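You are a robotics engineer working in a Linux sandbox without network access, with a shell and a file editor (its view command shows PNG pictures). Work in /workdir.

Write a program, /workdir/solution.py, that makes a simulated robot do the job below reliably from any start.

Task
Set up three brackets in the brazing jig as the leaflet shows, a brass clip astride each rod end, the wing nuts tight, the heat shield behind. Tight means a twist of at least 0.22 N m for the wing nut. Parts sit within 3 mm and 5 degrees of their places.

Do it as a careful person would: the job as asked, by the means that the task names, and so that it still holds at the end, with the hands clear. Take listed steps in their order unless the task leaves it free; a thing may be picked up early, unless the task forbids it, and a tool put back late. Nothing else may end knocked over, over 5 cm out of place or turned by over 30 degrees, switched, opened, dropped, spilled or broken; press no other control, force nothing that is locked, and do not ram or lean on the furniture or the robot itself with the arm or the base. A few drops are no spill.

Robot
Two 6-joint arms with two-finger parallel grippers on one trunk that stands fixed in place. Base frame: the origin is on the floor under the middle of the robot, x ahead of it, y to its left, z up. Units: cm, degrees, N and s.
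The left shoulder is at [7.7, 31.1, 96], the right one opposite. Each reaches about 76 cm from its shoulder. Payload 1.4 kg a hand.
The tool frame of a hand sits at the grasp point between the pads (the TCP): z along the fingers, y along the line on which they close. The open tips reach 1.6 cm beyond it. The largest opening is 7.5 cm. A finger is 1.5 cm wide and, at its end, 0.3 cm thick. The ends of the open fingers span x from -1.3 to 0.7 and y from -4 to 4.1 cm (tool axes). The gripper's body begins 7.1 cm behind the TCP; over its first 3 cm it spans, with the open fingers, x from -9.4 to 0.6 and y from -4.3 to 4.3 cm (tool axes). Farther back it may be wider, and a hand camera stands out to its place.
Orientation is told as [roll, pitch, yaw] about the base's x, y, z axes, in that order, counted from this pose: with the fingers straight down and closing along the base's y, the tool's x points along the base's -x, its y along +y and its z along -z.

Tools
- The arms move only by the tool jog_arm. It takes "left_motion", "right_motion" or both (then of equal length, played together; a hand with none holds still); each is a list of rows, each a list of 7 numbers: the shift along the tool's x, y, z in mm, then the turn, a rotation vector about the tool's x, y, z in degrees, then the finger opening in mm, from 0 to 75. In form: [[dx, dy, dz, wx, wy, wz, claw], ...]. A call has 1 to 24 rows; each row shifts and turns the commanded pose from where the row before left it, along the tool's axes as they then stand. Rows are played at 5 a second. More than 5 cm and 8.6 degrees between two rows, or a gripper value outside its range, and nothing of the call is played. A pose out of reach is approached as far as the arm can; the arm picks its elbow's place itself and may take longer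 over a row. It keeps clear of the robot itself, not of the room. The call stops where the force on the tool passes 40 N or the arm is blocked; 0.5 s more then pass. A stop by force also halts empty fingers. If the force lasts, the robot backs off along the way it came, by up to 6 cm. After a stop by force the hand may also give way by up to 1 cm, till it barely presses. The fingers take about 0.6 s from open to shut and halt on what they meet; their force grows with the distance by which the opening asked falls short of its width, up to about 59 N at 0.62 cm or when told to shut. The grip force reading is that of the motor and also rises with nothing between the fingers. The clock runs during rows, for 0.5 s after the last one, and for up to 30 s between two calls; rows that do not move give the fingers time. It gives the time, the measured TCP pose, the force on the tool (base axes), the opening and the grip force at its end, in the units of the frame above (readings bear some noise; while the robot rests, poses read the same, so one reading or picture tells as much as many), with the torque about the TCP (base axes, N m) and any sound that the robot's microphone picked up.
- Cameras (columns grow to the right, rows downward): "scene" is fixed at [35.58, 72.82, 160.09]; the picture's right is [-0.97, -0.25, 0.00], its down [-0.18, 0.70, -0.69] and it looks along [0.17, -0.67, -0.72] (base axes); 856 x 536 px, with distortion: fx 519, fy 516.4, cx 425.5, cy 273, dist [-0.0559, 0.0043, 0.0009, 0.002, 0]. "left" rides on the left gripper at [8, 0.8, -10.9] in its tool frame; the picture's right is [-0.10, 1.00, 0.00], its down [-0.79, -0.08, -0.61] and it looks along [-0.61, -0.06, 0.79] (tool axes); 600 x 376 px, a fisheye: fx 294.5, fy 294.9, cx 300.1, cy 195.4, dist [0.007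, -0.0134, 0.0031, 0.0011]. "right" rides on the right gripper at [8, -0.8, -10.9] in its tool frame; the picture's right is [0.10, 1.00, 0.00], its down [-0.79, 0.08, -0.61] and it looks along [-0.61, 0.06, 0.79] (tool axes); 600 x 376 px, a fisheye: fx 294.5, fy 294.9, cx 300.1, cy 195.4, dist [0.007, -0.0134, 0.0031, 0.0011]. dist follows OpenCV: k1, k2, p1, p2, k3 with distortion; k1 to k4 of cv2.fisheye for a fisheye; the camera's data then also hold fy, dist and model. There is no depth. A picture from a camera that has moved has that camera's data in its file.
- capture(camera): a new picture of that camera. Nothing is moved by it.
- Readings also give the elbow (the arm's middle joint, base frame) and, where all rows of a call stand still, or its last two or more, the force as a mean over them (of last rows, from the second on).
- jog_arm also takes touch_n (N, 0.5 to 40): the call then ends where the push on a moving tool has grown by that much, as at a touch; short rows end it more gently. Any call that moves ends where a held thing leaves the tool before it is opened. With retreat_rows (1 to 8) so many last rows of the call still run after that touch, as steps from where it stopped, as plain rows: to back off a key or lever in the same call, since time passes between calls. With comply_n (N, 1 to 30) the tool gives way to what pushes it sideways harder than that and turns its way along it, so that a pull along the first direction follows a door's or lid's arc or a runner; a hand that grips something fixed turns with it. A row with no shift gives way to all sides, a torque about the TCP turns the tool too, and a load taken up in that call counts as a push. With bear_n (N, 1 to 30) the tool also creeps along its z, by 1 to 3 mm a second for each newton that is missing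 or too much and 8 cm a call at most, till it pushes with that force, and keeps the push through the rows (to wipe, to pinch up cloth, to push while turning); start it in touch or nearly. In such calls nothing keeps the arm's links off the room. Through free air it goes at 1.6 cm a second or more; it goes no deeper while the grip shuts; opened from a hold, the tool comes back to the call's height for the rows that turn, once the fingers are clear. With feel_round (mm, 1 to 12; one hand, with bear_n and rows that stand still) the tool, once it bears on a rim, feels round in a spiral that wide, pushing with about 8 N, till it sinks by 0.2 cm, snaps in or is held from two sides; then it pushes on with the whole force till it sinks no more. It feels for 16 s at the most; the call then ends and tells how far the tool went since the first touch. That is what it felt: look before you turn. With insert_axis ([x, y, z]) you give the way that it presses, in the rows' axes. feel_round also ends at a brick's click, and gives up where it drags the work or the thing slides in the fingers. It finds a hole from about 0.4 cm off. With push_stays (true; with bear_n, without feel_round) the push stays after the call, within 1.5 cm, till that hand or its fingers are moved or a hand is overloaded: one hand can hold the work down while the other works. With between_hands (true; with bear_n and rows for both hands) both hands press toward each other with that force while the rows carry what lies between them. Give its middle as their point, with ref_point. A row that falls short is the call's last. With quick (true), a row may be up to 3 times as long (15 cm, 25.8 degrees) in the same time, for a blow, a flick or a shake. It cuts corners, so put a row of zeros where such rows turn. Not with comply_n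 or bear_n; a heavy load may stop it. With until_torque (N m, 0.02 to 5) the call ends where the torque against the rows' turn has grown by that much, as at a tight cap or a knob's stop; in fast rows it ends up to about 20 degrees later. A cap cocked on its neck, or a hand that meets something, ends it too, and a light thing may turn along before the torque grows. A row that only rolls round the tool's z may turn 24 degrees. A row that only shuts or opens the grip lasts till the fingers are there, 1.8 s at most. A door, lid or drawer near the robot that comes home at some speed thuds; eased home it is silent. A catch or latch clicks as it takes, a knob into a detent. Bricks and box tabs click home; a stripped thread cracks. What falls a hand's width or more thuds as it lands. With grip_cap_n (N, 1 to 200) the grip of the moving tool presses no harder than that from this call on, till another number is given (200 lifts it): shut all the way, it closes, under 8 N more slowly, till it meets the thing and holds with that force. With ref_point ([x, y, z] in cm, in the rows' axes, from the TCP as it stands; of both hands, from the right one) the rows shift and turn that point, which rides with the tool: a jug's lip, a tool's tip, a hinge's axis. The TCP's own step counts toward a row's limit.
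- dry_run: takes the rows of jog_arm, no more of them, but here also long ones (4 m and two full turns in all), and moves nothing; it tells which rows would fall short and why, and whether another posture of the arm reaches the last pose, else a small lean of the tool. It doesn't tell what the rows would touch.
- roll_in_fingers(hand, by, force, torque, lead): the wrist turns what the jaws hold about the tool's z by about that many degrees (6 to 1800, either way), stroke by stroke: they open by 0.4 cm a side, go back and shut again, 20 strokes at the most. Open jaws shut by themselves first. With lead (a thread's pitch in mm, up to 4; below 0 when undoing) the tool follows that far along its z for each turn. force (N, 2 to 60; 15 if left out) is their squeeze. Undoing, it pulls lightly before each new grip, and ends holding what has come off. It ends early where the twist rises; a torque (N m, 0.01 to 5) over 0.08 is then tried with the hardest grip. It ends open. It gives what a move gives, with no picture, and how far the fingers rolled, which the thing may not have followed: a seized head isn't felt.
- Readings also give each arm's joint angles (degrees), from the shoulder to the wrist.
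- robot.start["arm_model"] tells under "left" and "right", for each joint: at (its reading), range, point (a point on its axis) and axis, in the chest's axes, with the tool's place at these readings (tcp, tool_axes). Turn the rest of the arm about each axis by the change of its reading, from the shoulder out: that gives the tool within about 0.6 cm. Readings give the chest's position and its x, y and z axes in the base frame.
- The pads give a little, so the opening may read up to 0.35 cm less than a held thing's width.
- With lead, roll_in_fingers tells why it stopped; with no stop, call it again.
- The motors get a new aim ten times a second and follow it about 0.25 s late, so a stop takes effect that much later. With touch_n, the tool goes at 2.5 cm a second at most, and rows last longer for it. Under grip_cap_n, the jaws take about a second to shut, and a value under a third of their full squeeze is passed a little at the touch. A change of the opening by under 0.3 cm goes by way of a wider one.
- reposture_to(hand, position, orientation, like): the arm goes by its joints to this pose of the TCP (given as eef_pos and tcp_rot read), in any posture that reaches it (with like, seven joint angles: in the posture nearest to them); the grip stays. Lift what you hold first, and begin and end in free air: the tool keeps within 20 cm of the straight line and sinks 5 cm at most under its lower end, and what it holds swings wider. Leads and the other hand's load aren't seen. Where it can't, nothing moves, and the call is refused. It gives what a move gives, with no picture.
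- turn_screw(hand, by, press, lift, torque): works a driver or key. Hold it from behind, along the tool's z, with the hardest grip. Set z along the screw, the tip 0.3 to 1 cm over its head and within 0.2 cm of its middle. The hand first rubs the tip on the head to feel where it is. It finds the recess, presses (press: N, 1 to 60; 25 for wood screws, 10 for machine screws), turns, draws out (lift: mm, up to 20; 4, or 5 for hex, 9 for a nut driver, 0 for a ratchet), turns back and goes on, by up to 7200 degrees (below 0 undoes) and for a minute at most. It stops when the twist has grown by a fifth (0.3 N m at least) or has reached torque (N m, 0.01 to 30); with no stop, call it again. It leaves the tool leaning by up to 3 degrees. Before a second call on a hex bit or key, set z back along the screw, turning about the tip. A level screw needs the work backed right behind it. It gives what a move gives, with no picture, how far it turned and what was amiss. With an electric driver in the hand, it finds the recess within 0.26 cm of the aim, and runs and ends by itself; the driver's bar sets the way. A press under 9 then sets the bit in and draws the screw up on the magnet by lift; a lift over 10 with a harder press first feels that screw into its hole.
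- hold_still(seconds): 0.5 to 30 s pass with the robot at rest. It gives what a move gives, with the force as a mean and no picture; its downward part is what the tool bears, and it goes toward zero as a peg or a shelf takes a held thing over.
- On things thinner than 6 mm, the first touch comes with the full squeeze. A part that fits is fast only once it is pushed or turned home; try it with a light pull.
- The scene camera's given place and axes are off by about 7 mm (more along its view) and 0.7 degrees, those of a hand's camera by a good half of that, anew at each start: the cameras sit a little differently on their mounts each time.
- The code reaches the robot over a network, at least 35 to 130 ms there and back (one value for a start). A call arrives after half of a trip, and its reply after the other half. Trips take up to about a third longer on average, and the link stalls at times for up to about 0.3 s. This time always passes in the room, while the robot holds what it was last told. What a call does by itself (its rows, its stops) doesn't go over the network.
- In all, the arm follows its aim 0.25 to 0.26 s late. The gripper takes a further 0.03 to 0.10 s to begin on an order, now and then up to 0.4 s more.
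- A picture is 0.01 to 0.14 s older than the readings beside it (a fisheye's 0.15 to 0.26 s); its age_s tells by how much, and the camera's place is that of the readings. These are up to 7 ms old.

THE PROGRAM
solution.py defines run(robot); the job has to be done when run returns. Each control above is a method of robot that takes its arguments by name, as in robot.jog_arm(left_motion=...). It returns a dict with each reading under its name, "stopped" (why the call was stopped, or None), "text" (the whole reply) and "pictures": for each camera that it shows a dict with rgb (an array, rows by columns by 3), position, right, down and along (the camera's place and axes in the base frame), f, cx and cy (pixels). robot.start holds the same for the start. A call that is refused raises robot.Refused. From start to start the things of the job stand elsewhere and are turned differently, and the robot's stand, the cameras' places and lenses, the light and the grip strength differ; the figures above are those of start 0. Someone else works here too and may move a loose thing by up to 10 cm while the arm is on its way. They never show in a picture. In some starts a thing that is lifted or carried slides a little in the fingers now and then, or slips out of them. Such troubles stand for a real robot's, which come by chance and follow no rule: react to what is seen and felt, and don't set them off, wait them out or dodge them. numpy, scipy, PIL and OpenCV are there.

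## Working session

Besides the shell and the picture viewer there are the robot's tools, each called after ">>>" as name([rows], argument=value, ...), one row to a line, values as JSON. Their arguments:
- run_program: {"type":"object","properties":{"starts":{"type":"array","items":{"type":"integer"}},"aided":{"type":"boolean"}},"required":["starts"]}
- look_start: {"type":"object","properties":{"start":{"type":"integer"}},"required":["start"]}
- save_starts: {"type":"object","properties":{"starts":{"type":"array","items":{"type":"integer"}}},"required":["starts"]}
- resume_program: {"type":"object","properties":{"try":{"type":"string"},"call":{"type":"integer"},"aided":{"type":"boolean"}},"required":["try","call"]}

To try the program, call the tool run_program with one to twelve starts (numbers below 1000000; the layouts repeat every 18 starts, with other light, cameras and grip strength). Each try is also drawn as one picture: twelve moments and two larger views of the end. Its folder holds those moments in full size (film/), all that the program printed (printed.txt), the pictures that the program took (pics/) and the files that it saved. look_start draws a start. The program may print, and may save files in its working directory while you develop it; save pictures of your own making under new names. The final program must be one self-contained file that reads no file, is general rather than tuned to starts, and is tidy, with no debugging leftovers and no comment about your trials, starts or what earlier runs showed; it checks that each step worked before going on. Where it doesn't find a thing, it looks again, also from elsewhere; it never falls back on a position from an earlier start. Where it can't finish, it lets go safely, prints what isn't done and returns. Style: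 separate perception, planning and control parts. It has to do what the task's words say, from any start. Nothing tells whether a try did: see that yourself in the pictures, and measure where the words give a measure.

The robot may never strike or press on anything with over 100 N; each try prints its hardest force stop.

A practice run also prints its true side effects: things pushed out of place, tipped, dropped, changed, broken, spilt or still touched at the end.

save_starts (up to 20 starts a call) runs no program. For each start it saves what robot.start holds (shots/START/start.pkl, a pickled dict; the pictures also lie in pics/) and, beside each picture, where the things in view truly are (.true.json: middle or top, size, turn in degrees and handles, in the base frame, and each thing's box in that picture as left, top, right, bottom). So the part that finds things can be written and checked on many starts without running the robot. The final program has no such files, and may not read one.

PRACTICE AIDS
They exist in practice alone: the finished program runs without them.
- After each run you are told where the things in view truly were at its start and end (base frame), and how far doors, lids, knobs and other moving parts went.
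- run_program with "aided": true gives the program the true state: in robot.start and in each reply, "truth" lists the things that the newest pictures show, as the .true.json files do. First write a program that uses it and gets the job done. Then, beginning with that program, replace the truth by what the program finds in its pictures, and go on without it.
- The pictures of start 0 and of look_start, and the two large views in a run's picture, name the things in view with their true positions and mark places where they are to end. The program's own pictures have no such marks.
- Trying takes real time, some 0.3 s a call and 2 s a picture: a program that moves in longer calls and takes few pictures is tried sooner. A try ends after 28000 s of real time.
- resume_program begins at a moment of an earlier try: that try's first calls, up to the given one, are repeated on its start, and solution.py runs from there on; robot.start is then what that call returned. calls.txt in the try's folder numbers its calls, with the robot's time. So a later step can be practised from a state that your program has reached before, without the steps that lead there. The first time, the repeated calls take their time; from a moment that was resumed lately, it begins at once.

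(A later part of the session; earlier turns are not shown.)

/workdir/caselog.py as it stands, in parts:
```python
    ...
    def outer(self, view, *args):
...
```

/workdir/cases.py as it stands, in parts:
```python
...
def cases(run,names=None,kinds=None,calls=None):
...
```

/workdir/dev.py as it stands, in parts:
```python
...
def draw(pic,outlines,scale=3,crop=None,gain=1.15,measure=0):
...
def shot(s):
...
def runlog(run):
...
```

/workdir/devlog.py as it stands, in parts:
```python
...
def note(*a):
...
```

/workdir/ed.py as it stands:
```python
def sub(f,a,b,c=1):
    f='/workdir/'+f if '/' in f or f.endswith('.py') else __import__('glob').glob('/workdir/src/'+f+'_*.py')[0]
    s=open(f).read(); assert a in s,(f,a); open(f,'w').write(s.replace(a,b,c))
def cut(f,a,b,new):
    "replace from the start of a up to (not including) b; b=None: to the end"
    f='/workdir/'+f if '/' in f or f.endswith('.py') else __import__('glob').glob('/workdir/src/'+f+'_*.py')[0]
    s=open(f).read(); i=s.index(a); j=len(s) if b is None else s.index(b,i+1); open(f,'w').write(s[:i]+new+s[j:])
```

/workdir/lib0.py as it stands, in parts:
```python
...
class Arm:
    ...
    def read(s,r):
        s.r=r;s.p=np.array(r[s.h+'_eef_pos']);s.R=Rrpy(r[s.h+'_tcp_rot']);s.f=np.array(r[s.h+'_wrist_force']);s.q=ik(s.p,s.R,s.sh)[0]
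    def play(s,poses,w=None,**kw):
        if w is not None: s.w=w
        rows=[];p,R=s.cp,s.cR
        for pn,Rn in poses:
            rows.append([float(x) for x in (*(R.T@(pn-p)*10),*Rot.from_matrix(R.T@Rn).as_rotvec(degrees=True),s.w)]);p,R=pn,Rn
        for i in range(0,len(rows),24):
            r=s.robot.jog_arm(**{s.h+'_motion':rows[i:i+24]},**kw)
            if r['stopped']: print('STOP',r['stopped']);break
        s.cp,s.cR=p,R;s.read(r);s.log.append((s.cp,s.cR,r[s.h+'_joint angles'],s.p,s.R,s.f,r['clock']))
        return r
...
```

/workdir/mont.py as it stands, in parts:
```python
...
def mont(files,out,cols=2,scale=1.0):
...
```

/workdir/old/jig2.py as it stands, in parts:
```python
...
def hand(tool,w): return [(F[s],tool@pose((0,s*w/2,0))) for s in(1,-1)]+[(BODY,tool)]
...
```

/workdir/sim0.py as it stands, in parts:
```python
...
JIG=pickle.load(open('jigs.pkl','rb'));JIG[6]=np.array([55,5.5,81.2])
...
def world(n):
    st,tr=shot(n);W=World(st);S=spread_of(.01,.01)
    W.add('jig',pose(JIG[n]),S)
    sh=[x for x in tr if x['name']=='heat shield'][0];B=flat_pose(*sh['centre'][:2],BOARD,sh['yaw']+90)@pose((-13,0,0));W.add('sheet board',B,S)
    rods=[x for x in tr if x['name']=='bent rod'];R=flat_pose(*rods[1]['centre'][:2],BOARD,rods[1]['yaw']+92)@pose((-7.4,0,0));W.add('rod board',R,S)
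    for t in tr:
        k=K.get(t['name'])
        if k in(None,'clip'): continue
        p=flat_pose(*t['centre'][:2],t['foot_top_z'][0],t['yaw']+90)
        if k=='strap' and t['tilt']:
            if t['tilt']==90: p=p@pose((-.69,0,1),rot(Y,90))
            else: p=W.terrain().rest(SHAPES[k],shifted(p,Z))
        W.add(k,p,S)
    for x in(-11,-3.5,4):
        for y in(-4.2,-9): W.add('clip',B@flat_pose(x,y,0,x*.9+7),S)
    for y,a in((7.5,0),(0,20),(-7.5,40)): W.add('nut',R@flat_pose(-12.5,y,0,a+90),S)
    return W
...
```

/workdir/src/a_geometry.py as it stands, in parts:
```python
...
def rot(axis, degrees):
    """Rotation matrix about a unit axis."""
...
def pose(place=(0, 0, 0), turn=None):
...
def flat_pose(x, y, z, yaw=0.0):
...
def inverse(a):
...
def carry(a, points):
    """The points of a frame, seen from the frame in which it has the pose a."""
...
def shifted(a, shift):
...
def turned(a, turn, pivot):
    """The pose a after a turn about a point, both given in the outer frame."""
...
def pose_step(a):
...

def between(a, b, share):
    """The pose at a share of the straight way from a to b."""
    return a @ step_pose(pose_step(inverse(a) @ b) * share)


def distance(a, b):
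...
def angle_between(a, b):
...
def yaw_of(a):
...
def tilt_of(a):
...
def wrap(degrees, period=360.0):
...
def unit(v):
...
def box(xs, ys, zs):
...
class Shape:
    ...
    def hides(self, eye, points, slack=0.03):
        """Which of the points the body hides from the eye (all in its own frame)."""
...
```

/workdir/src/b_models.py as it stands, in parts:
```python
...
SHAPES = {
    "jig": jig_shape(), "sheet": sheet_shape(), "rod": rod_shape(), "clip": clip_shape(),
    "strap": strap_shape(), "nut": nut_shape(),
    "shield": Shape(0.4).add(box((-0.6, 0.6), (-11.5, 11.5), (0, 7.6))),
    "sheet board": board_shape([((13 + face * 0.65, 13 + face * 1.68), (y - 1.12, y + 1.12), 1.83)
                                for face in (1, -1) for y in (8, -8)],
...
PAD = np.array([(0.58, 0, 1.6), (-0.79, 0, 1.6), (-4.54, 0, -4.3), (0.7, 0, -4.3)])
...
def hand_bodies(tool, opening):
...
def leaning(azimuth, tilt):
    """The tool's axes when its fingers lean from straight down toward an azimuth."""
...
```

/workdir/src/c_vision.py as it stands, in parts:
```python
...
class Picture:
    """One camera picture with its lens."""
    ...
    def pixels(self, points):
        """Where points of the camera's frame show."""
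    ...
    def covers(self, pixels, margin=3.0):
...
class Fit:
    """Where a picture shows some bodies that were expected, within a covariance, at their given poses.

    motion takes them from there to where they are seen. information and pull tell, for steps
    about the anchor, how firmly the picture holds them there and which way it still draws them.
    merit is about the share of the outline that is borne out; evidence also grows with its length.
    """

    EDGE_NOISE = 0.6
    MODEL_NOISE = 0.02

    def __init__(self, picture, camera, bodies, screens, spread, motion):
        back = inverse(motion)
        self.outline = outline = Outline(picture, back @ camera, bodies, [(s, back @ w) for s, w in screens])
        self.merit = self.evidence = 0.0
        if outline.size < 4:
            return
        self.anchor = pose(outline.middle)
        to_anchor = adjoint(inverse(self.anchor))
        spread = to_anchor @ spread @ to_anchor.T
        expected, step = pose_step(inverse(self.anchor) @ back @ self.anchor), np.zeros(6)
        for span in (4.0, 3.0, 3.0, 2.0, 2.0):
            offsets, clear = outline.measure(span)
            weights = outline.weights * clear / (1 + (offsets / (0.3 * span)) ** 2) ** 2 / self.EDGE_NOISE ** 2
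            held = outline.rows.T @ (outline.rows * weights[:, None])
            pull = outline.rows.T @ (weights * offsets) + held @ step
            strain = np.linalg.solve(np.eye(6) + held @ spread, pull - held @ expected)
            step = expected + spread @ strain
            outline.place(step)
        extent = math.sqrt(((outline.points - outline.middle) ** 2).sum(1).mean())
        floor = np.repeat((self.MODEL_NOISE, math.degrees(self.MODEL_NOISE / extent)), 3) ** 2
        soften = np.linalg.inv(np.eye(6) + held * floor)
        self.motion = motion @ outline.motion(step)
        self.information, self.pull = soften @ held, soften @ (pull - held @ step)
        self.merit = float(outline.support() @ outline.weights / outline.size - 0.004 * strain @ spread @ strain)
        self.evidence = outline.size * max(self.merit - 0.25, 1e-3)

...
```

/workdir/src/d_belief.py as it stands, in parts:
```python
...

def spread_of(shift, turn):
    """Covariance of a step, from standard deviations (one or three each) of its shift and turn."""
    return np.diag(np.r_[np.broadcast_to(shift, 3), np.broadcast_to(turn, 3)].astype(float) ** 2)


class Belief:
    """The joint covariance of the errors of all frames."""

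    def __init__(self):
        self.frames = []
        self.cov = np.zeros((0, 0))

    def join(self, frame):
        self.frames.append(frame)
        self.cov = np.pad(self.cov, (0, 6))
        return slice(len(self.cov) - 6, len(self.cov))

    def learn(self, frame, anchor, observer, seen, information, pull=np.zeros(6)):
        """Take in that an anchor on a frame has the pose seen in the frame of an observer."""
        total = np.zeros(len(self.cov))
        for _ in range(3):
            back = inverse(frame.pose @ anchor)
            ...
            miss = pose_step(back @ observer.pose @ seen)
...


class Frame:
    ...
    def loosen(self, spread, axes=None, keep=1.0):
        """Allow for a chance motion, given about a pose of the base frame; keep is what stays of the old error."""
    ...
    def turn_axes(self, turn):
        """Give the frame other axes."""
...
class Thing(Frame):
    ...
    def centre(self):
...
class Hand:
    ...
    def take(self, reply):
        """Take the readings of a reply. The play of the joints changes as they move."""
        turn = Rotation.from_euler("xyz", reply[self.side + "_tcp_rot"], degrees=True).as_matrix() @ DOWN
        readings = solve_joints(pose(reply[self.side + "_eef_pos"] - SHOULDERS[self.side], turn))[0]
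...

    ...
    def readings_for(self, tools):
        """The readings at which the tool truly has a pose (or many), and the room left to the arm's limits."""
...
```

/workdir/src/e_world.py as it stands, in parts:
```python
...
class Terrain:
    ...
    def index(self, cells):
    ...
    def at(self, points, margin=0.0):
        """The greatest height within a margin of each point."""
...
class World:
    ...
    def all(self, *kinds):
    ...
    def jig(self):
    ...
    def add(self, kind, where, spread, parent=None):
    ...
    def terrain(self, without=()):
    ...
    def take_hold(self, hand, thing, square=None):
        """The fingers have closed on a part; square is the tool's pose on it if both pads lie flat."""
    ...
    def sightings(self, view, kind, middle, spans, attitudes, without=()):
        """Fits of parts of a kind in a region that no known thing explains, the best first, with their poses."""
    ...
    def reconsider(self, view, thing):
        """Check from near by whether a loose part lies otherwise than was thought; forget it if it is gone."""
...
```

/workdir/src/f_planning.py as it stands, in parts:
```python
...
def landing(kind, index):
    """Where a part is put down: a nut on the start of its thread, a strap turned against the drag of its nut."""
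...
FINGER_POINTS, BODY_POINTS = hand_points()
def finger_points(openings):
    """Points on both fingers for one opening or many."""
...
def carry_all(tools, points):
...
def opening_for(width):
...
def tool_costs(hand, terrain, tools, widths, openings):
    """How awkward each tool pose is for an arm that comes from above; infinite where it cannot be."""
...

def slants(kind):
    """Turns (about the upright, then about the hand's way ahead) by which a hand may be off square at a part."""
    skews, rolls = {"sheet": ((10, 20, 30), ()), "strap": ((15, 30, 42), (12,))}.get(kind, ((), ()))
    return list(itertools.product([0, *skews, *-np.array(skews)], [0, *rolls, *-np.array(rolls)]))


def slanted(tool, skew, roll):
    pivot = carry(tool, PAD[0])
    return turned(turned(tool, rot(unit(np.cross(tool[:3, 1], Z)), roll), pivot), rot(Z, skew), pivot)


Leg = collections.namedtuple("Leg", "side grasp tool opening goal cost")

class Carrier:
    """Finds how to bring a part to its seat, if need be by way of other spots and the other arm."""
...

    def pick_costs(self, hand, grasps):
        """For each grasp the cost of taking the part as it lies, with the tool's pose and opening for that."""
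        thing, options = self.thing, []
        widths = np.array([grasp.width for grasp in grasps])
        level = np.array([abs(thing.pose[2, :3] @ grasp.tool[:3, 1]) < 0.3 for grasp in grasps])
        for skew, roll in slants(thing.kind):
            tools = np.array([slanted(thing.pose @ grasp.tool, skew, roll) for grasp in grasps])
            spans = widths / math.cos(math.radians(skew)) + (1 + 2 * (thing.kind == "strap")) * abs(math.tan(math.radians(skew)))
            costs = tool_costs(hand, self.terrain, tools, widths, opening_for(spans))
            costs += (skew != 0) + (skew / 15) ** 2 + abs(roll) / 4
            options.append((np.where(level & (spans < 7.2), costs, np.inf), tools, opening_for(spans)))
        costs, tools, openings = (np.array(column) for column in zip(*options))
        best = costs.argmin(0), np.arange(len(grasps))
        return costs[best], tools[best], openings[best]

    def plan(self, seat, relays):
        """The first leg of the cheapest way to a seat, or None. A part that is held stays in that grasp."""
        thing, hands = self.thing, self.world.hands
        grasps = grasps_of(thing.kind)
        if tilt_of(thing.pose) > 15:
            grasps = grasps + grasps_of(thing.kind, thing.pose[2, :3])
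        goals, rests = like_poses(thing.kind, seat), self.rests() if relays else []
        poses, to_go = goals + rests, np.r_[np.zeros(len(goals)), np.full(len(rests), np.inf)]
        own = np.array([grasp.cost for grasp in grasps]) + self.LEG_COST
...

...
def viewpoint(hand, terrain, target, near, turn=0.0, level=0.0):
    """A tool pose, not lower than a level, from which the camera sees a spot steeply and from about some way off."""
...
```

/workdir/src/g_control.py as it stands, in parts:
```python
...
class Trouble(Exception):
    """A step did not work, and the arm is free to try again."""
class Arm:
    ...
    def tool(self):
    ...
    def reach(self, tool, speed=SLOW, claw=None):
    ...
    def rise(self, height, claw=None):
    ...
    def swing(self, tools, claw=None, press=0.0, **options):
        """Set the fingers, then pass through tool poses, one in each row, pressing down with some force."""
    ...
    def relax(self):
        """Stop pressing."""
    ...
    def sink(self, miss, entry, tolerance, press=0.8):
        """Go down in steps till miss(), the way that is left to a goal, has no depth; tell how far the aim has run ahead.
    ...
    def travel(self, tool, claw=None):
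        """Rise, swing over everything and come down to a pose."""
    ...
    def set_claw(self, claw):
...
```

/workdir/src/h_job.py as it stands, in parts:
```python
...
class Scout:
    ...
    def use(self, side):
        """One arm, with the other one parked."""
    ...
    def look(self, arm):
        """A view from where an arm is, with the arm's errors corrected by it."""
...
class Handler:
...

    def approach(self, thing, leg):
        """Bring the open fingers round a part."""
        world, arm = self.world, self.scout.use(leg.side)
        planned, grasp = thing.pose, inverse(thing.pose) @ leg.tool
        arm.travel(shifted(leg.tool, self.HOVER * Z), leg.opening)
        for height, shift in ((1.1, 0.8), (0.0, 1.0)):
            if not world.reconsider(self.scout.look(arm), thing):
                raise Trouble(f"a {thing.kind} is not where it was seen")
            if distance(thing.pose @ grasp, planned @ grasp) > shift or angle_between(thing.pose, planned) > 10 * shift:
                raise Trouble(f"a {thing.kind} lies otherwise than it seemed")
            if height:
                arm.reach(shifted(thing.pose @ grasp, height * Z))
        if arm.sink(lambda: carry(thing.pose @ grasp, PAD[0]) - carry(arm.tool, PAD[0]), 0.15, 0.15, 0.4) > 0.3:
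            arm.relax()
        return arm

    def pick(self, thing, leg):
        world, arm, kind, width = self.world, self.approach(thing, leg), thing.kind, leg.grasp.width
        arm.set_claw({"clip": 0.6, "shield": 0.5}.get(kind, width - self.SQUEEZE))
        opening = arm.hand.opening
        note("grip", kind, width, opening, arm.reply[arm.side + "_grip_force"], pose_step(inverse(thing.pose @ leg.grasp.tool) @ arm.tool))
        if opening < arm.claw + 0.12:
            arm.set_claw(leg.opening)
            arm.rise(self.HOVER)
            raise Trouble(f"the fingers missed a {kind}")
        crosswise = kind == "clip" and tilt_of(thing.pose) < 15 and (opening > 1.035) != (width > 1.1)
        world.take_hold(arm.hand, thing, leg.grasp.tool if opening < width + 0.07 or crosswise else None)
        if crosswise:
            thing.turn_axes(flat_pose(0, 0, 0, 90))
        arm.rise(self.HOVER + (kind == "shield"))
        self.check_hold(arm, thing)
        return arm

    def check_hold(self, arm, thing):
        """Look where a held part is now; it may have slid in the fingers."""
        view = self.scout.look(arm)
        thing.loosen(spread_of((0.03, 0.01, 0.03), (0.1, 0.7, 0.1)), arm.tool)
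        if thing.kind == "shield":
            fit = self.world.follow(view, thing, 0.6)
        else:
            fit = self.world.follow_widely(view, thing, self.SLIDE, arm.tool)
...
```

```bash
cd /workdir; cat > s.py <<'E'
from dev import *
for a,b in ((4,22),(7,25),(16,34)):
    for n in (a,b):
        st,tr=shot(n)
        print(n,[(t['name'][:5],t['centre'][:2],t['yaw']) for t in tr if t['name'] in('clamp strap','heat shield')],[t['centre'][:2] for t in tr if t['name']=='bent rod'][:1],st['chest position'])
E
python3 s.py
```

```text
4 [('clamp', [70.7, -25.9], 86.0), ('clamp', [50.1, -42.8], -4.0), ('clamp', [50.6, -47.7], 157.0), ('heat ', [67.5, 24.6], -93.0)] [[62.4, -34.8]] [0.01, 0.0, 96.0]
22 [('clamp', [70.7, -25.9], 86.0), ('clamp', [50.1, -42.8], -4.0), ('clamp', [50.6, -47.7], 157.0), ('heat ', [67.5, 24.6], -93.0)] [[62.4, -34.8]] [0.01, -0.01, 96.0]
7 [('clamp', [70.5, -21.2], 172.0), ('clamp', [43.9, -55.5], -134.0), ('clamp', [51.5, -43.2], -127.0), ('heat ', [70.6, 30.9], -89.0)] [[61.5, -29.2]] [0.01, 0.01, 96.02]
25 [('clamp', [70.5, -21.2], 172.0), ('clamp', [43.9, -55.5], -134.0), ('clamp', [51.5, -43.2], -127.0), ('heat ', [70.6, 30.9], -89.0)] [[61.5, -29.2]] [-0.0, -0.0, 96.01]
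16 [('clamp', [44.2, -8.7], -77.0), ('clamp', [78.6, -12.9], -27.0), ('clamp', [46.2, -54.6], -49.0), ('heat ', [72.0, 28.9], -88.0)] [[68.9, -28.9]] [-0.01, -0.01, 96.02]
34 [('clamp', [44.2, -8.7], -77.0), ('clamp', [78.6, -12.9], -27.0), ('clamp', [46.2, -54.6], -49.0), ('heat ', [72.0, 28.9], -88.0)] [[68.9, -28.9]] [0.01, 0.02, 96.01]
```

```bash
cd /workdir; python3 - <<'E'
from ed import *
sub('sim0.py',"""    W.add('jig',pose(JIG[n]),S)
""","""    rods=[x for x in tr if x['name']=='bent rod'];JIG[n]=np.r_[np.array(rods[1]['centre'][:2])+(-7,33),81.2]
    W.add('jig',pose(JIG[n]),S)
""")
E
cat > s.py <<'E'
from sim0 import *
for n in (3,4,7,13,16,9,2):
    W=world(n);th=max(W.all('strap'),key=lambda t:t.centre[0]);T=W.terrain([th]);h=W.hands['right']
    print(n,W.jig.pose[:2,3],th.centre,yaw_of(th.pose))
    O=np.array([(az,t,r) for az in range(-30,100,5) for t in range(20,85,5) for r in range(-100,101,10)])
    R=np.array([leaning(az,t)@rot(Z,r) for az,t,r in O])
    ax=R[:,:,1];roll=np.degrees(np.arcsin(abs(ax[:,2])));sk=abs(wrap(np.degrees(np.arctan2(ax[:,1],ax[:,0]))-yaw_of(th.pose),180))
    for along in (-2.6,0,2.6):
        P=carry(th.pose,(0,along,0));res=[]
        for op in (3.4,0):
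            fp=finger_points(op);low=(fp@R.transpose(0,2,1))[...,2].min(1)
            tools=np.tile(np.eye(4),(len(O),1,1));tools[:,:3,:3]=R;tools[:,:3,3]=P-R@np.array([0,0,1.6]);tools[:,2,3]=(74.2 if op else 75.35)-low
            room=h.readings_for(tools)[1];b=carry_all(tools,BODY_POINTS);cl=(b[...,2]-T.at(b,.8)).min(1)
            f=carry_all(tools,fp);cf=(f[...,2]-T.at(f,.3)).min(1)
            ok=(room>1)&(cl>.3)&(cf>0)
            if not ok.any(): res.append('none (best room %.0f)'%room[(cl>.3)&(cf>0)].max());continue
            i=np.where(ok,1.5*roll+sk,999).argmin();j=np.where(ok,room,-99).argmax()
            res.append('n=%d roll %.0f skew %.0f %s room %.0f'%(ok.sum(),roll[i],sk[i],O[i],room[i]) if op else 'top n=%d %s room %.0f'%(ok.sum(),O[j],room[j]))
        print('   ',P[:2],' | '.join(res))
E
python3 s.py
```

```text
3 [50.5 -5.6] [ 67.9  -18.8   74.69] 84.0
    [ 70.49 -19.07] n=19 roll 7 skew 34 [35 45 10] room 6 | top n=27 [ 55  55 -30] room 16
    [ 67.9 -18.8] n=10 roll 14 skew 42 [50 45 20] room 4 | top n=24 [45 50 30] room 17
    [ 65.31 -18.53] n=8 roll 30 skew 4 [45 35 60] room 4 | top n=40 [ 70  45 -30] room 13
4 [ 55.3 -10. ] [ 70.7  -25.9   74.69] 176.0
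    [ 70.88 -23.31] none (best room -20) | none (best room -10)
    [ 70.7 -25.9] n=1 roll 50 skew 44 [40 50 90] room 2 | top n=11 [ 50  50 -30] room 11
    [ 70.52 -28.49] n=59 roll 23 skew 11 [ 55  50 -30] room 2 | top n=139 [ 15  45 100] room 31
7 [54.9 -4.4] [ 70.5  -21.2   74.69] -98.00000000000003
    [ 67.93 -20.84] none (best room -4) | top n=1 [ 60  45 -10] room 2
    [ 70.5 -21.2] n=27 roll 29 skew 20 [40 50 40] room 6 | top n=70 [ 25  45 100] room 24
    [ 73.07 -21.56] n=10 roll 45 skew 57 [25 45 90] room 6 | top n=14 [ 20  45 100] room 14
13 [55.5  4.4] [ 71.3  -11.7   74.69] 147.0
    [72.72 -9.52] none (best room -11) | none (best room -13)
    [ 71.3 -11.7] n=4 roll 44 skew 54 [ 35  45 100] room 5 | top n=16 [ 30  45 100] room 11
    [ 69.88 -13.88] n=62 roll 14 skew 7 [ 50  45 -20] room 4 | top n=196 [ 50  55 -50] room 32
16 [62.  -4.1] [ 78.6  -12.9   74.69] 63.0
    [ 80.92 -14.08] none (best room -76) | none (best room -72)
    [ 78.6 -12.9] none (best room -91) | none (best room -80)
    [ 76.28 -11.72] none (best room -95) | none (best room -89)
9 [49.8 -4.7] [ 67.4 -32.2  75. ] -3.0000000000000004
    [ 66.57 -34.76] n=76 roll 14 skew 56 [45 45 20] room 4 | top n=1625 [ 10  50 -60] room 45
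    [ 66.71 -32.16] n=149 roll 6 skew 65 [30 35 10] room 8 | top n=1528 [ 15  50 -60] room 45
    [ 66.85 -29.57] n=232 roll 6 skew 55 [40 35 10] room 2 | top n=1289 [ 15  55 -40] room 45
2 [44.3 -4.3] [ 64.5  -31.9   74.69] 36.0
    [ 66.03 -34.  ] n=1824 roll 12 skew 1 [-25  25  30] room 4 | top n=1816 [ 10  50 -60] room 46
    [ 64.5 -31.9] n=2005 roll 10 skew 1 [-25  20  30] room 2 | top n=2012 [ 15  50 -50] room 49
    [ 62.97 -29.8 ] n=2059 roll 7 skew 5 [-30  20  20] room 7 | top n=2113 [ 15  50 -40] room 51
```

```bash
cd /workdir; cat > s.py <<'E'
from cases import *
ims=[]
for i,n,W,view,(kind,mid,spans,att) in cases('031_start13',['discover'],['strap']):
    if len(att)>1 or i>660: continue
    c=np.array([36.8-.55,-40.9-.3,74.7]);px,ok=view.pixels(c)
    if not ok: print(i,'out',px.round(),end=' | ');continue
    S=W.sightings(view,kind,mid,spans,att)
    print(i,mid.round(),px.round(),['%.2f %.2f %s'%(f.merit,f.outline.share,carry(w@f.motion,SHAPES[kind].middle).round(1)) for f,w in S[:3]])
    ims.append(draw(view.picture,[],.8))
mont(ims[:6],'v/a.png',3)
E
python3 s.py
```

```text
16 out [ 140. -234.] | 19 out [ 151. -122.] | 22 out [159. -15.] | 463 [ 45. -42.  74.] [287.   3.] ['0.81 1.00 [ 50.2 -44.   75.2]', '0.97 0.49 [ 36.1 -41.3  74.7]', '0.45 1.00 [ 50.6 -46.9  74.7]']
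532 out [288.  -3.] | 535 out [  49. -120.] | 538 out [  45. -353.] | 602 out [290.   1.] | 605 out [  50. -117.] | 608 out [  36. -351.] | 611 out [ 290. -170.] | 614 out [168. -39.] | 617 out [ 152. -195.] | 620 out [-138. -435.] | 625 [39. 14. 74.] [ 38. 274.] ['0.16 0.43 [53.7 13.  84.1]']
628 out [-100.   65.] | 633 out [326.   1.] | 636 out [ 146. -212.] | 639 out [ 368. -576.] | 642 out [ 409. -142.] | 645 out [300. -92.] | 648 out [ 312. -236.] | 651 out [ 106. -842.] | 656 out [-20. 181.] | 659 out [  -8. -238.] | 
```

```bash
cd /workdir; python3 notes.py 031_start3 '^(grip|held|down|sits|leg|other|wider|miss)' 219 505 | sed -E 's/\[([^ ]+ [^ ]+ [^ ]+) [^]]*\]/[\1]/g; s/ clip//g' | cut -c1-7000
```

```text
219 sits rod [0 .01 .02] | 219 leg 0 left 14.96 [38.98 24.68 75.32]] | 234 held .79 [.18 0 1.75] | 237 wider .71 .85 [-.08 .01 .02] | 237 held .85 [.25 0 1.69] | 240 held .87 [.30 0 1.64] | 240 miss [-.07 -.05 .56]] | 248 held .85 [.30 0 1.65] | 248 down [-.01 -.08 .08] | 252 leg 0 right 8.48 [49.02 .16 81.58]] | 266 held .71 [.30 -.01 1.75] | 269 held .77 [.29 -.01 1.74] | 272 held .73 [.29 -.02 1.73] | 272 miss [.09 .04 1.23]] | 277 held .84 [.28 -.02 1.72] | 277 down [.02 0 .01] | 281 sits [.08 .01 0] | 281 leg 1 left 8.83 [46.46 19.94 75.31]] 50.01 1.00 | 295 other .85 .82 5.93 | 301 grip 1.00 .94 34.50 [-.13 -.02 .14] | 304 wider .56 .73 [-.19 .01 0] | 304 held .73 [.98 .01 1.32] | 307 wider .55 .67 [-.24 .03 .06] | 307 held .67 [1.02 .03 1.16] | 310 wider .50 .52 [-.15 .03 -.06] | 310 held .52 [1.12 .05 1.11] | 310 miss [-.01 .10 1.07]] | 315 held .63 [1.20 .05 .98] | 315 down [-.17 .09 .01] | 319 sits [.34 .01 .01] | 322 sits [.57 0 0] | 322 leg 1 right 10.47 [46.06 -14.49 82.61]] | 337 held .78 [.09 -.01 1.83] | 340 wider .73 .83 [.12 0 -.22] | 340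 held .83 [.07 0 2.02] | 343 held .83 [.06 0 2.04] | 343 miss [.13 -.07 1.18]] | 348 held .82 [.05 0 2.08] | 348 down [.06 0 .06] | 352 sits [-.08 -.01 0] | 352 leg 2 left 8.57 [38.94 19.98 75.32]] | 367 held .76 [.45 0 1.68] | 370 held .74 [.45 0 1.66] | 373 wider .80 .83 [.33 -.01 .14] | 373 held .83 [.65 0 1.39] | 373 miss [-.28 .01 1.31]] | 376 held .80 [.69 .01 1.33] | 376 miss [-.04 .02 1.19]] | 382 held .78 [.69 .01 1.33] | 382 down [.00 -.01 .19] | 386 sits [-.44 -.02 0] | 389 sits [-.42 -.02 0] | 389 leg 2 right 10.47 [45.98 -7.77 82.61]] | 403 held .77 [-.01 -.01 1.76] | 406 held .81 [0 -.02 1.78] | 409 held .84 [-.01 -.02 1.78] | 409 miss [.03 .05 1.32]] | 413 held .80 [.00 -.03 1.80] | 413 down [-.01 -.04 .05] | 417 sits [.01 -.02 0] | 417 leg 3 left 8.48 [51.80 27.68 75.32]] | 431 held .80 [.16 0 1.83] | 434 held .85 [.16 0 1.81] | 437 held .80 [.16 0 1.80] | 437 miss [.20 -.02 1.33]] | 442 held .89 [.16 0 1.81] | 442 down [.04 .04 .01] | 447 sits [.03 .04 0] | 447 leg 4 left 8.47 [54.07 20.15 75.32]] | 460 held .81 [.03 0 1.77] | 463 wider .78 .86 [-.03 0 -.04] | 463 held .86 [.07 0 1.80] | 466 held .81 [.05 -.01 1.83] | 466 miss [.11 .14 1.22]] | 473 wider .70 .87 [.09 .02 -.06] | 473 held .87 [-.02 .01 1.92] | 473 down [.07 .02 -.01] | 477 sits [-.03 0 0] | 477 leg 5 left 8.47 [53.96 24.91 75.33]] | 489 wider .73 .87 [.02 .01 -.01] | 489 held .87 [.03 .01 1.76] | 492 held .85 [0 .01 1.81] | 495 held .89 [-.01 .01 1.84] | 495 miss [.24 .03 1.72]] | 500 held .83 [-.02 0 1.85] | 500 down [.00 .03 .04] | 504 sits [-.06 .02 0] | 
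```

```bash
cd /workdir; python3 notes.py 031_start13 '^(?!fix)' 240 252; python3 - <<'E'
from dev import *
d,L,N=runlog('031_start13')
for i in (242,243,244,245,246,247,248,879,880,881):
    r=L[i][2];s='right' if i<500 else 'left'
    print(i,L[i][0],r.get('clock'),len(L[i][1].get(s+'_motion',[])),r.get(s+'_eef_pos'),r.get(s+'_gripper_width'),r.get(s+'_grip_force'),[l for l in r['text'].split('\n') if 'ound' in l or 'eard' in l])
import collections
T=collections.Counter();C=collections.Counter();last=0
d,L,N=runlog('031_start3')
for l in L[1:]:
    c=l[2].get('clock')
    if c is None: continue
    n=len(l[1].get('left_motion',l[1].get('right_motion',[])))
    k=l[0]+(' 1-3' if 0<n<4 else ' 4-10' if 3<n<11 else ' 11+' if n else '')
    T[k]+=c-last;C[k]+=1;last=c
print({k:(C[k],round(v)) for k,v in T.items()})
E
head -5 runs/031_start3/calls.txt; sed -n 100,112p runs/031_start3/calls.txt | cut -c1-150
```

```text
241 sink [-.01 .04 .46] .06 | 242 sink [-.01 .01 -.06] 0 | 243 grip rod 5.44 5.36 19.90 [-.02 -.02 .09 -.26 .21 -.21] | 246 held rod .83 [-1.53 -.02 2.09 .40 -155.92 -.10] | 247 trouble a rod slipped out of the fingers | 247 STOP stopped in row 12 (right hand): the held thing left the tool; the commanded pose is now the measured one | 250 leg rod 2 right 6.74 [57.18 -28.88 76.20] 24.01 5.44 | 
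242 jog_arm 413.3 3 [60.23, -28.75, 77.24] 6.55 0.1 []
243 jog_arm 414.6 2 [60.28, -28.78, 77.23] 5.36 19.9 []
244 jog_arm 416.2 5 [60.24, -28.73, 79.46] 5.36 20.4 []
245 hold_still 417.5 0 [60.21, -28.73, 79.63] 5.36 19.6 []
246 capture None 0 None None None []
247 jog_arm 421.2 18 [59.86, -24.11, 89.54] 5.06 0.1 []
248 jog_arm 423.8 8 [57.37, -24.97, 88.69] 7.47 0.1 []
879 jog_arm 1627.1 2 [56.77, 40.13, 83.43] 1.17 43.1 []
880 jog_arm 1629.6 7 [58.31, 40.66, 87.71] 0.46 0.0 []
881 jog_arm 1634.7 21 [52.75, 14.87, 91.4] 7.47 0.2 []
{'reposture_to': (24, 21), 'jog_arm 11+': (183, 842), 'hold_still': (228, 250), 'jog_arm 4-10': (182, 394), 'jog_arm 1-3': (264, 348)}
1 1.2 s reposture_to
2 2.5 s reposture_to
3 6.6 s jog_arm
4 7.7 s hold_still
5 7.8 s capture
100 183.5 s capture
101 185.2 s jog_arm
102 186.3 s hold_still
103 186.4 s capture
104 187.9 s jog_arm
105 189.1 s jog_arm
106 190.1 s jog_arm
107 191.3 s jog_arm
108 192.9 s jog_arm
109 194.3 s hold_still
110 194.4 s capture
111 199.5 s jog_arm
112 200.6 s hold_still
```

```bash
cd /workdir; python3 - <<'E'
from dev import *
d,L,N=runlog('031_start3')
for i in list(range(750,766)):
    r=L[i][2];s='left'
    if L[i][0]!='capture': print(i,L[i][0],len(L[i][1].get(s+'_motion',[])),r.get(s+'_eef_pos'),r.get(s+'_tcp_rot'),r.get(s+'_joint angles'),r.get(s+'_gripper_width'),r.get(s+'_wrist_force'),r['text'][:90].replace('\n',' '))
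E
```

```text
750 jog_arm 5 [50.37, 5.76, 86.01] [1.1, -34.7, 40.8] [35.2, 52.6, 0.0, 56.9, 62.3, 123.8, 73.8] 6.04 [-0.3, 0.1, 1.6] clock: 1216.6 left_eef_pos: [50.37, 5.76, 86.01] left_tcp_rot: [1.1, -34.7, 40.8] left_wri
751 jog_arm 13 [50.67, 6.97, 85.62] [-3.6, -32.8, -88.8] [21.2, 51.4, 0.0, 59.8, 58.8, 58.4, -65.8] 1.48 [-6.8, 1.0, 0.0] clock: 1220.0 left_eef_pos: [50.67, 6.97, 85.62] left_tcp_rot: [-3.6, -32.8, -88.8] left_w
752 jog_arm 2 [50.45, 6.78, 85.79] [-3.4, -33.8, -91.8] [21.2, 51.7, 0.0, 58.9, 60.5, 57.0, -69.0] 5.97 [-6.3, 1.7, 0.3] clock: 1221.4 left_eef_pos: [50.45, 6.78, 85.79] left_tcp_rot: [-3.4, -33.8, -91.8] left_w
753 jog_arm 12 [50.52, 5.45, 88.06] [0.6, -34.2, 40.0] [35.2, 52.0, 0.0, 53.2, 65.5, 123.1, 72.6] 5.97 [-8.1, 7.5, -0.4] clock: 1224.4 left_eef_pos: [50.52, 5.45, 88.06] left_tcp_rot: [0.6, -34.2, 40.0] left_wri
754 hold_still 0 [50.3, 5.66, 88.02] [1.2, -34.2, 40.2] [35.2, 52.1, 0.0, 53.1, 66.4, 123.3, 73.2] 5.97 [-8.8, 7.6, -0.9] clock: 1225.5 left_eef_pos: [50.3, 5.66, 88.02] left_tcp_rot: [1.2, -34.2, 40.2] left_wris
756 jog_arm 5 [50.38, 5.67, 85.82] [1.1, -34.6, 40.9] [35.2, 52.9, 0.0, 56.8, 62.2, 123.8, 74.0] 5.97 [0.5, 0.8, 2.5] clock: 1227.9 left_eef_pos: [50.38, 5.67, 85.82] left_tcp_rot: [1.1, -34.6, 40.9] left_wri
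757 jog_arm 13 [49.88, 6.15, 85.36] [-0.1, -33.0, -7.7] [30.9, 36.4, 0.0, 88.8, 23.9, 102.3, 19.7] 1.48 [-6.2, 5.7, -1.1] clock: 1230.7 left_eef_pos: [49.88, 6.15, 85.36] left_tcp_rot: [-0.1, -33.0, -7.7] left_wr
758 jog_arm 18 [49.89, 6.26, 85.36] [-0.4, -33.0, -12.6] [30.1, 35.8, 0.0, 90.0, 22.4, 99.1, 14.9] 1.48 [-5.4, 5.1, 1.3] clock: 1232.0 left_eef_pos: [49.89, 6.26, 85.36] left_tcp_rot: [-0.4, -33.0, -12.6] left_w
759 jog_arm 1 [49.9, 6.3, 85.35] [-0.3, -33.0, -11.9] [30.2, 35.8, 0.0, 89.9, 22.6, 99.5, 15.5] 1.48 [-6.4, 4.1, 0.2] clock: 1232.8 left_eef_pos: [49.9, 6.3, 85.35] left_tcp_rot: [-0.3, -33.0, -11.9] left_wri
760 jog_arm 2 [50.16, 6.28, 85.61] [-1.0, -33.4, -9.3] [30.2, 35.9, 0.0, 89.3, 22.9, 100.4, 17.6] 6.04 [1.0, -0.4, 1.2] clock: 1234.2 left_eef_pos: [50.16, 6.28, 85.61] left_tcp_rot: [-1.0, -33.4, -9.3] left_wr
761 jog_arm 7 [50.52, 5.77, 88.03] [0.4, -33.9, 43.9] [34.8, 53.7, 0.0, 50.0, 69.3, 123.3, 76.7] 6.04 [-8.0, 6.8, -1.3] clock: 1236.3 left_eef_pos: [50.52, 5.77, 88.03] left_tcp_rot: [0.4, -33.9, 43.9] left_wri
762 hold_still 0 [50.52, 5.86, 88.11] [0.5, -33.9, 44.1] [34.8, 53.7, 0.0, 49.8, 69.7, 123.3, 77.0] 6.04 [-6.5, 5.3, -1.2] clock: 1237.4 left_eef_pos: [50.52, 5.86, 88.11] left_tcp_rot: [0.5, -33.9, 44.1] left_wri
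764 reposture_to 0 [50.48, 5.96, 88.14] [0.6, -33.9, 44.1] [34.7, 53.6, 0.0, 49.9, 69.7, 123.3, 77.0] 6.04 [6.3, -6.1, 1.3] clock: 1239.1 left_eef_pos: [50.48, 5.96, 88.14] left_tcp_rot: [0.6, -33.9, 44.1] left_wri
765 jog_arm 21 [26.68, 35.42, 109.28] [0.1, -30.7, 15.0] [-14.5, -25.0, 0.0, 99.6, 74.6, 90.4, 0.5] 6.04 [3.1, -2.1, 4.2] clock: 1244.0 left_eef_pos: [26.68, 35.42, 109.28] left_tcp_rot: [0.1, -30.7, 15.0] left_w
```

```bash
cd /workdir
python3 - <<'E'
from ed import *
# 1. depth floor
sub('c','''    MODEL_NOISE = 0.02

''','''    MODEL_NOISE = 0.02
    SIZE_NOISE = 0.03

''')
sub('c','''        floor = np.repeat((self.MODEL_NOISE, math.degrees(self.MODEL_NOISE / extent)), 3) ** 2
        soften = np.linalg.inv(np.eye(6) + held * floor)
''','''        # How large a body looks tells little of how far away it is.
        depth = np.r_[outline.middle - (back @ camera)[:3, 3], 0, 0, 0] * self.SIZE_NOISE / extent
        floor = spread_of(self.MODEL_NOISE, math.degrees(self.MODEL_NOISE / extent)) + np.outer(depth, depth)
        soften = np.linalg.inv(np.eye(6) + held @ floor)
''')
s=open('src/d_belief.py').read();i=s.index('def spread_of');j=s.index('class Belief')
f=s[i:j];open('src/d_belief.py','w').write(s[:i]+s[j:])
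sub('a','def between(',f+'def between(')
# 2. approach
cut('h','    def approach','    def pick','''    def approach(self, thing, leg):
        """Bring the open fingers round a part; they are lined up before they pass its top."""
        world, arm = self.world, self.scout.use(leg.side)
        planned, grasp = thing.pose, inverse(thing.pose) @ leg.tool
        top = carry(planned, thing.shape.corners)[:, 2].max()
        entry = min(top - carry(leg.tool, finger_points(leg.opening))[:, 2].min(), 1.3)
        arm.travel(shifted(leg.tool, self.HOVER * Z), leg.opening)
        for height, shift in ((entry + 0.45, 0.8), (0.0, 1.0)):
            if not world.reconsider(self.scout.look(arm), thing):
                raise Trouble(f"a {thing.kind} is not where it was seen")
            if distance(thing.pose @ grasp, planned @ grasp) > shift or angle_between(thing.pose, planned) > 10 * shift:
                raise Trouble(f"a {thing.kind} lies otherwise than it seemed")
            if height:
                arm.reach(shifted(thing.pose @ grasp, height * Z))
        if arm.sink(lambda: carry(thing.pose @ grasp, PAD[0]) - carry(arm.tool, PAD[0]), entry, 0.2, 0.4) > 0.3:
            arm.relax()
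        return arm

''')
cut('h','    def pick','    def check_hold','''    def pick(self, thing, leg):
        world, arm, kind, width = self.world, self.approach(thing, leg), thing.kind, leg.grasp.width
        rolled = abs(thing.pose[:3, 2] @ leg.tool[:3, 1]) > 0.17 and tilt_of(thing.pose) < 5
        if rolled:
            # The lower finger stays on the table as it closes.
            arm.swing([arm.tool], press=1.0)
        arm.set_claw({"clip": 0.6, "shield": 0.5}.get(kind, width - self.SQUEEZE))
        opening = arm.hand.opening
        note("grip", kind, width, opening, arm.reply[arm.side + "_grip_force"], pose_step(inverse(thing.pose @ leg.grasp.tool) @ arm.tool))
        if opening < arm.claw + 0.12:
            arm.set_claw(leg.opening)
            arm.rise(self.HOVER)
            raise Trouble(f"the fingers missed a {kind}")
        crosswise = kind == "clip" and tilt_of(thing.pose) < 15 and (opening > 1.035) != (width > 1.1)
        world.take_hold(arm.hand, thing, leg.grasp.tool if opening < width + 0.07 or crosswise else None)
        if crosswise:
            thing.turn_axes(flat_pose(0, 0, 0, 90))
        if rolled:
            thing.loosen(spread_of(0.15, 10.0), pose(carry(arm.tool, PAD[0])))
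        arm.rise(self.HOVER + (kind == "shield"))
        self.check_hold(arm, thing)
        return arm

''')
# 3. slants
cut('f','def slants','Leg = ','''def slants(kind):
    """Turns (about the upright, then about the hand's way ahead) by which a hand may be off square at a part."""
    skews, rolls = {"sheet": ((10, 20, 30), ()), "strap": ((10, 20, 30), (14, 22, 30))}.get(kind, ((), ()))
    return list(itertools.product([0, *skews, *-np.array(skews)], [0, *rolls, *-np.array(rolls)]))


def slanted(tool, skew, roll):
    pivot = carry(tool, PAD[0])
    return turned(turned(tool, rot(unit(np.cross(tool[:3, 1], Z)), roll), pivot), rot(Z, skew), pivot)


''')
cut('f','    def pick_costs','    def plan(','''    def pick_costs(self, hand, grasps):
        """For each grasp the cost of taking the part as it lies, with the tool's pose and opening for that."""
        thing, options = self.thing, []
        widths = np.array([grasp.width for grasp in grasps])
        level = np.array([abs(thing.pose[2, :3] @ grasp.tool[:3, 1]) < 0.3 for grasp in grasps])
        bottom = carry(thing.pose, thing.shape.corners)[:, 2].min()
        for skew, roll in slants(thing.kind):
            if options and options[0][0].min() < 1.0 and (roll or thing.kind == "strap"):
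                break
            tools = np.array([slanted(thing.pose @ grasp.tool, skew, roll) for grasp in grasps])
            slope = abs(math.tan(math.radians(skew)))
            spans = widths * math.hypot(1, slope) + (2.0 if thing.kind == "strap" else 1.0) * slope
            if roll:
                tools[:, 2, 3] += bottom + 0.15 - carry_all(tools, finger_points(opening_for(spans)))[..., 2].min(1)
            costs = tool_costs(hand, self.terrain, tools, widths, opening_for(spans))
            costs += (skew != 0) + (skew / 15) ** 2 + abs(roll) / 4
            good = level & (spans < 7.2) & ((widths < 3) | (roll == 0))
            options.append((np.where(good, costs, np.inf), tools, opening_for(spans)))
        costs, tools, openings = (np.array(column) for column in zip(*options))
        best = costs.argmin(0), np.arange(len(grasps))
        return costs[best], tools[best], openings[best]

''')
E
cat > s.py <<'E'
from sim0 import *
for n in (3,4,7,13,9,2):
    W=world(n);th=max(W.all('strap'),key=lambda t:t.centre[0]);t0=time.time()
    for t in W.all('rod'): W.things.remove(t)
    leg=Carrier(W,th).best(W.jig.pose@landing('strap',2))
    if leg is None: print(n,'none');continue
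    T=leg.tool;ax=T[:3,1];h=W.hands[leg.side]
    print(n,leg.side,'cost %.1f open %.1f tilt %.0f az %.0f roll %.0f skew %.0f room %.1f'%(leg.cost,leg.opening,180-tilt_of(T),np.degrees(np.arctan2(T[1,2],T[0,2])),np.degrees(np.arcsin(ax[2])),wrap(np.degrees(np.arctan2(ax[1],ax[0]))-yaw_of(th.pose),180),h.readings_for(T)[1]),'tip',carry(inverse(th.pose)@T,PAD[0]),'goal',(inverse(W.jig.pose)@leg.goal)[:3,3],'%.0fs'%(time.time()-t0))
E
python3 s.py
```

```text
3 right cost 21.8 open 4.6 tilt 52 az 51 roll 30 skew 30 room 3.5 tip [-0.   -0.71  1.44] goal [  0.   -11.5    1.19] 10s
4 right cost 16.5 open 3.1 tilt 45 az 50 roll -30 skew 0 room 8.9 tip [-0.    3.79  1.08] goal [  0.   -11.5    1.19] 9s
7 right cost 17.0 open 4.0 tilt 49 az 33 roll 22 skew 20 room 6.9 tip [0.   0.71 1.  ] goal [  0.   -11.5    1.19] 10s
13 right cost 12.3 open 3.1 tilt 47 az 43 roll -14 skew 0 room 14.7 tip [-0.    3.59  0.6 ] goal [  0.   -11.5    1.19] 9s
9 right cost 13.2 open 7.5 tilt 35 az -3 roll 0 skew -90 room 15.7 tip [ 0.75 -0.    0.5 ] goal [ -4.96 -41.64  -5.3 ] 5s
2 right cost 6.4 open 7.5 tilt 35 az 36 roll 0 skew -90 room 18.8 tip [-0.2  -0.    0.25] goal [  0.   -11.5    1.19] 2s
```

```bash
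cd /workdir; python3 - <<'E'
from ed import *
cut('f','    def pick_costs','    def plan(','''    def pick_costs(self, hand, grasps):
        """For each grasp the cost of taking the part as it lies, with the tool's pose and opening for that.

        A rolled hand has its lower finger on the table, and needs both finger tips well beside the part.
        """
        thing, options = self.thing, []
        widths = np.array([grasp.width for grasp in grasps])
        level = np.array([abs(thing.pose[2, :3] @ grasp.tool[:3, 1]) < 0.3 for grasp in grasps])
        bottom = carry(thing.pose, thing.shape.corners)[:, 2].min()
        for skew, roll in slants(thing.kind):
            tools = np.array([slanted(thing.pose @ grasp.tool, skew, roll) for grasp in grasps])
            slope = abs(math.tan(math.radians(skew)))
            spans = widths * math.hypot(1, slope) + (2.0 if thing.kind == "strap" else 1.0) * slope
            good = level & (spans < 7.2)
            if roll:
                tools[:, 2, 3] += bottom + 0.15 - carry_all(tools, finger_points(opening_for(spans)))[..., 2].min(1)
                tips = carry_all(inverse(thing.pose) @ tools, PAD[0] + np.array([Y, -Y]))
                good &= np.abs(tips[..., 1]).max(1) < 3.0
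            costs = tool_costs(hand, self.terrain, tools, widths, opening_for(spans))
            costs += (skew != 0) + (skew / 15) ** 2 + (roll != 0) + (roll / 13) ** 2
            options.append((np.where(good, costs, np.inf), tools, opening_for(spans)))
            if roll == skew == 0 and thing.kind == "strap" and options[0][0].min() < 1:
                break
        costs, tools, openings = (np.array(column) for column in zip(*options))
        best = costs.argmin(0), np.arange(len(grasps))
        return costs[best], tools[best], openings[best]

''')
sub('f','((10, 20, 30), (14, 22, 30))','((10, 20, 30, 40), (8, 15, 22, 29))')
E
python3 s.py
```

```text
3 right cost 18.9 open 5.4 tilt 45 az 34 roll 0 skew 40 room 2.9 tip [ 0.   -3.31  0.6 ] goal [  0.   -11.5    1.19] 12s
4 right cost 18.7 open 3.5 tilt 29 az 6 roll 29 skew 10 room 2.3 tip [-0.    2.71  1.14] goal [  0.   -11.5    1.19] 11s
7 right cost 15.4 open 4.0 tilt 49 az 33 roll 22 skew 20 room 6.9 tip [0.   0.71 1.  ] goal [  0.   -11.5    1.19] 14s
13 right cost 13.1 open 3.1 tilt 50 az 50 roll -8 skew 0 room 5.5 tip [0.   1.79 0.41] goal [  0.   -11.5    1.19] 17s
9 right cost 13.2 open 7.5 tilt 35 az -3 roll 0 skew -90 room 15.7 tip [ 0.75 -0.    0.5 ] goal [ -4.96 -41.64  -5.3 ] 10s
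2 right cost 6.4 open 7.5 tilt 35 az 36 roll 0 skew -90 room 18.8 tip [-0.2  -0.    0.25] goal [  0.   -11.5    1.19] 4s
```

```bash
cd /workdir; cat > s.py <<'E'
from sim0 import *
import sys
ims=[]
SP=[(-16,46),(-16,13),(16,20),(-2,48),(-8,30),(7,34),(0,0),(-16,-10),(-6,-34)]
for n in (2,13,14):
    W=world(n);T=W.terrain();J=W.jig.pose[:3,3];im=np.full((300,420,3),255,np.uint8)
    P=box(np.arange(-21,24,.5),np.arange(-58,8,.5),(0,))+J;P[:,2]=T.at(P)+.7;seen=np.zeros(len(P),int)
    for k,(x,y) in enumerate(SP[:6]):
        spot=J+(x,-y,0);spot[2]=T.at(spot);h=W.hands['right'];tool=viewpoint(h,T,spot,22,0,86.)
        C=tool@h.camera.local;pic=Picture(shot(n)[0]['pictures']['right']);a=carry(inverse(C),P);ok=pic.covers(pic.pixels(a),20)&(a[:,2]>1)&(np.linalg.norm(a,axis=1)<42)&(abs(P-spot)[:,:2].max(1)<24)
        for s,w in hand_bodies(tool,7.5)+[W.jig.body]: ok&=~s.hides(carry(inverse(w),C[:3,3]),carry(inverse(w),P))
        seen[ok&(seen==0)]=k+1
    col=np.array([(0,0,0),(0,0,255),(0,200,0),(255,0,0),(0,200,200),(200,0,200),(200,200,0)])
    im=col[seen].reshape(90,132,3)[::-1,::-1].astype(np.uint8);im=cv2.resize(im,None,fx=3,fy=3,interpolation=0)
    for m in range(18):
        Wm=shot(m)[1];r=[x for x in Wm if x['name']=='bent rod'][1]['centre']
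        for t in Wm:
            if t['name']=='clamp strap': x,y=t['centre'][0]-r[0]+7,t['centre'][1]-r[1]-33;cv2.circle(im,(int((8-y)*6),int((24-x)*6)),3,(255,255,255),-1)
    ims.append(im)
mont(ims,'v/a.png',3)
E
python3 s.py
```

```text
(no output)
```

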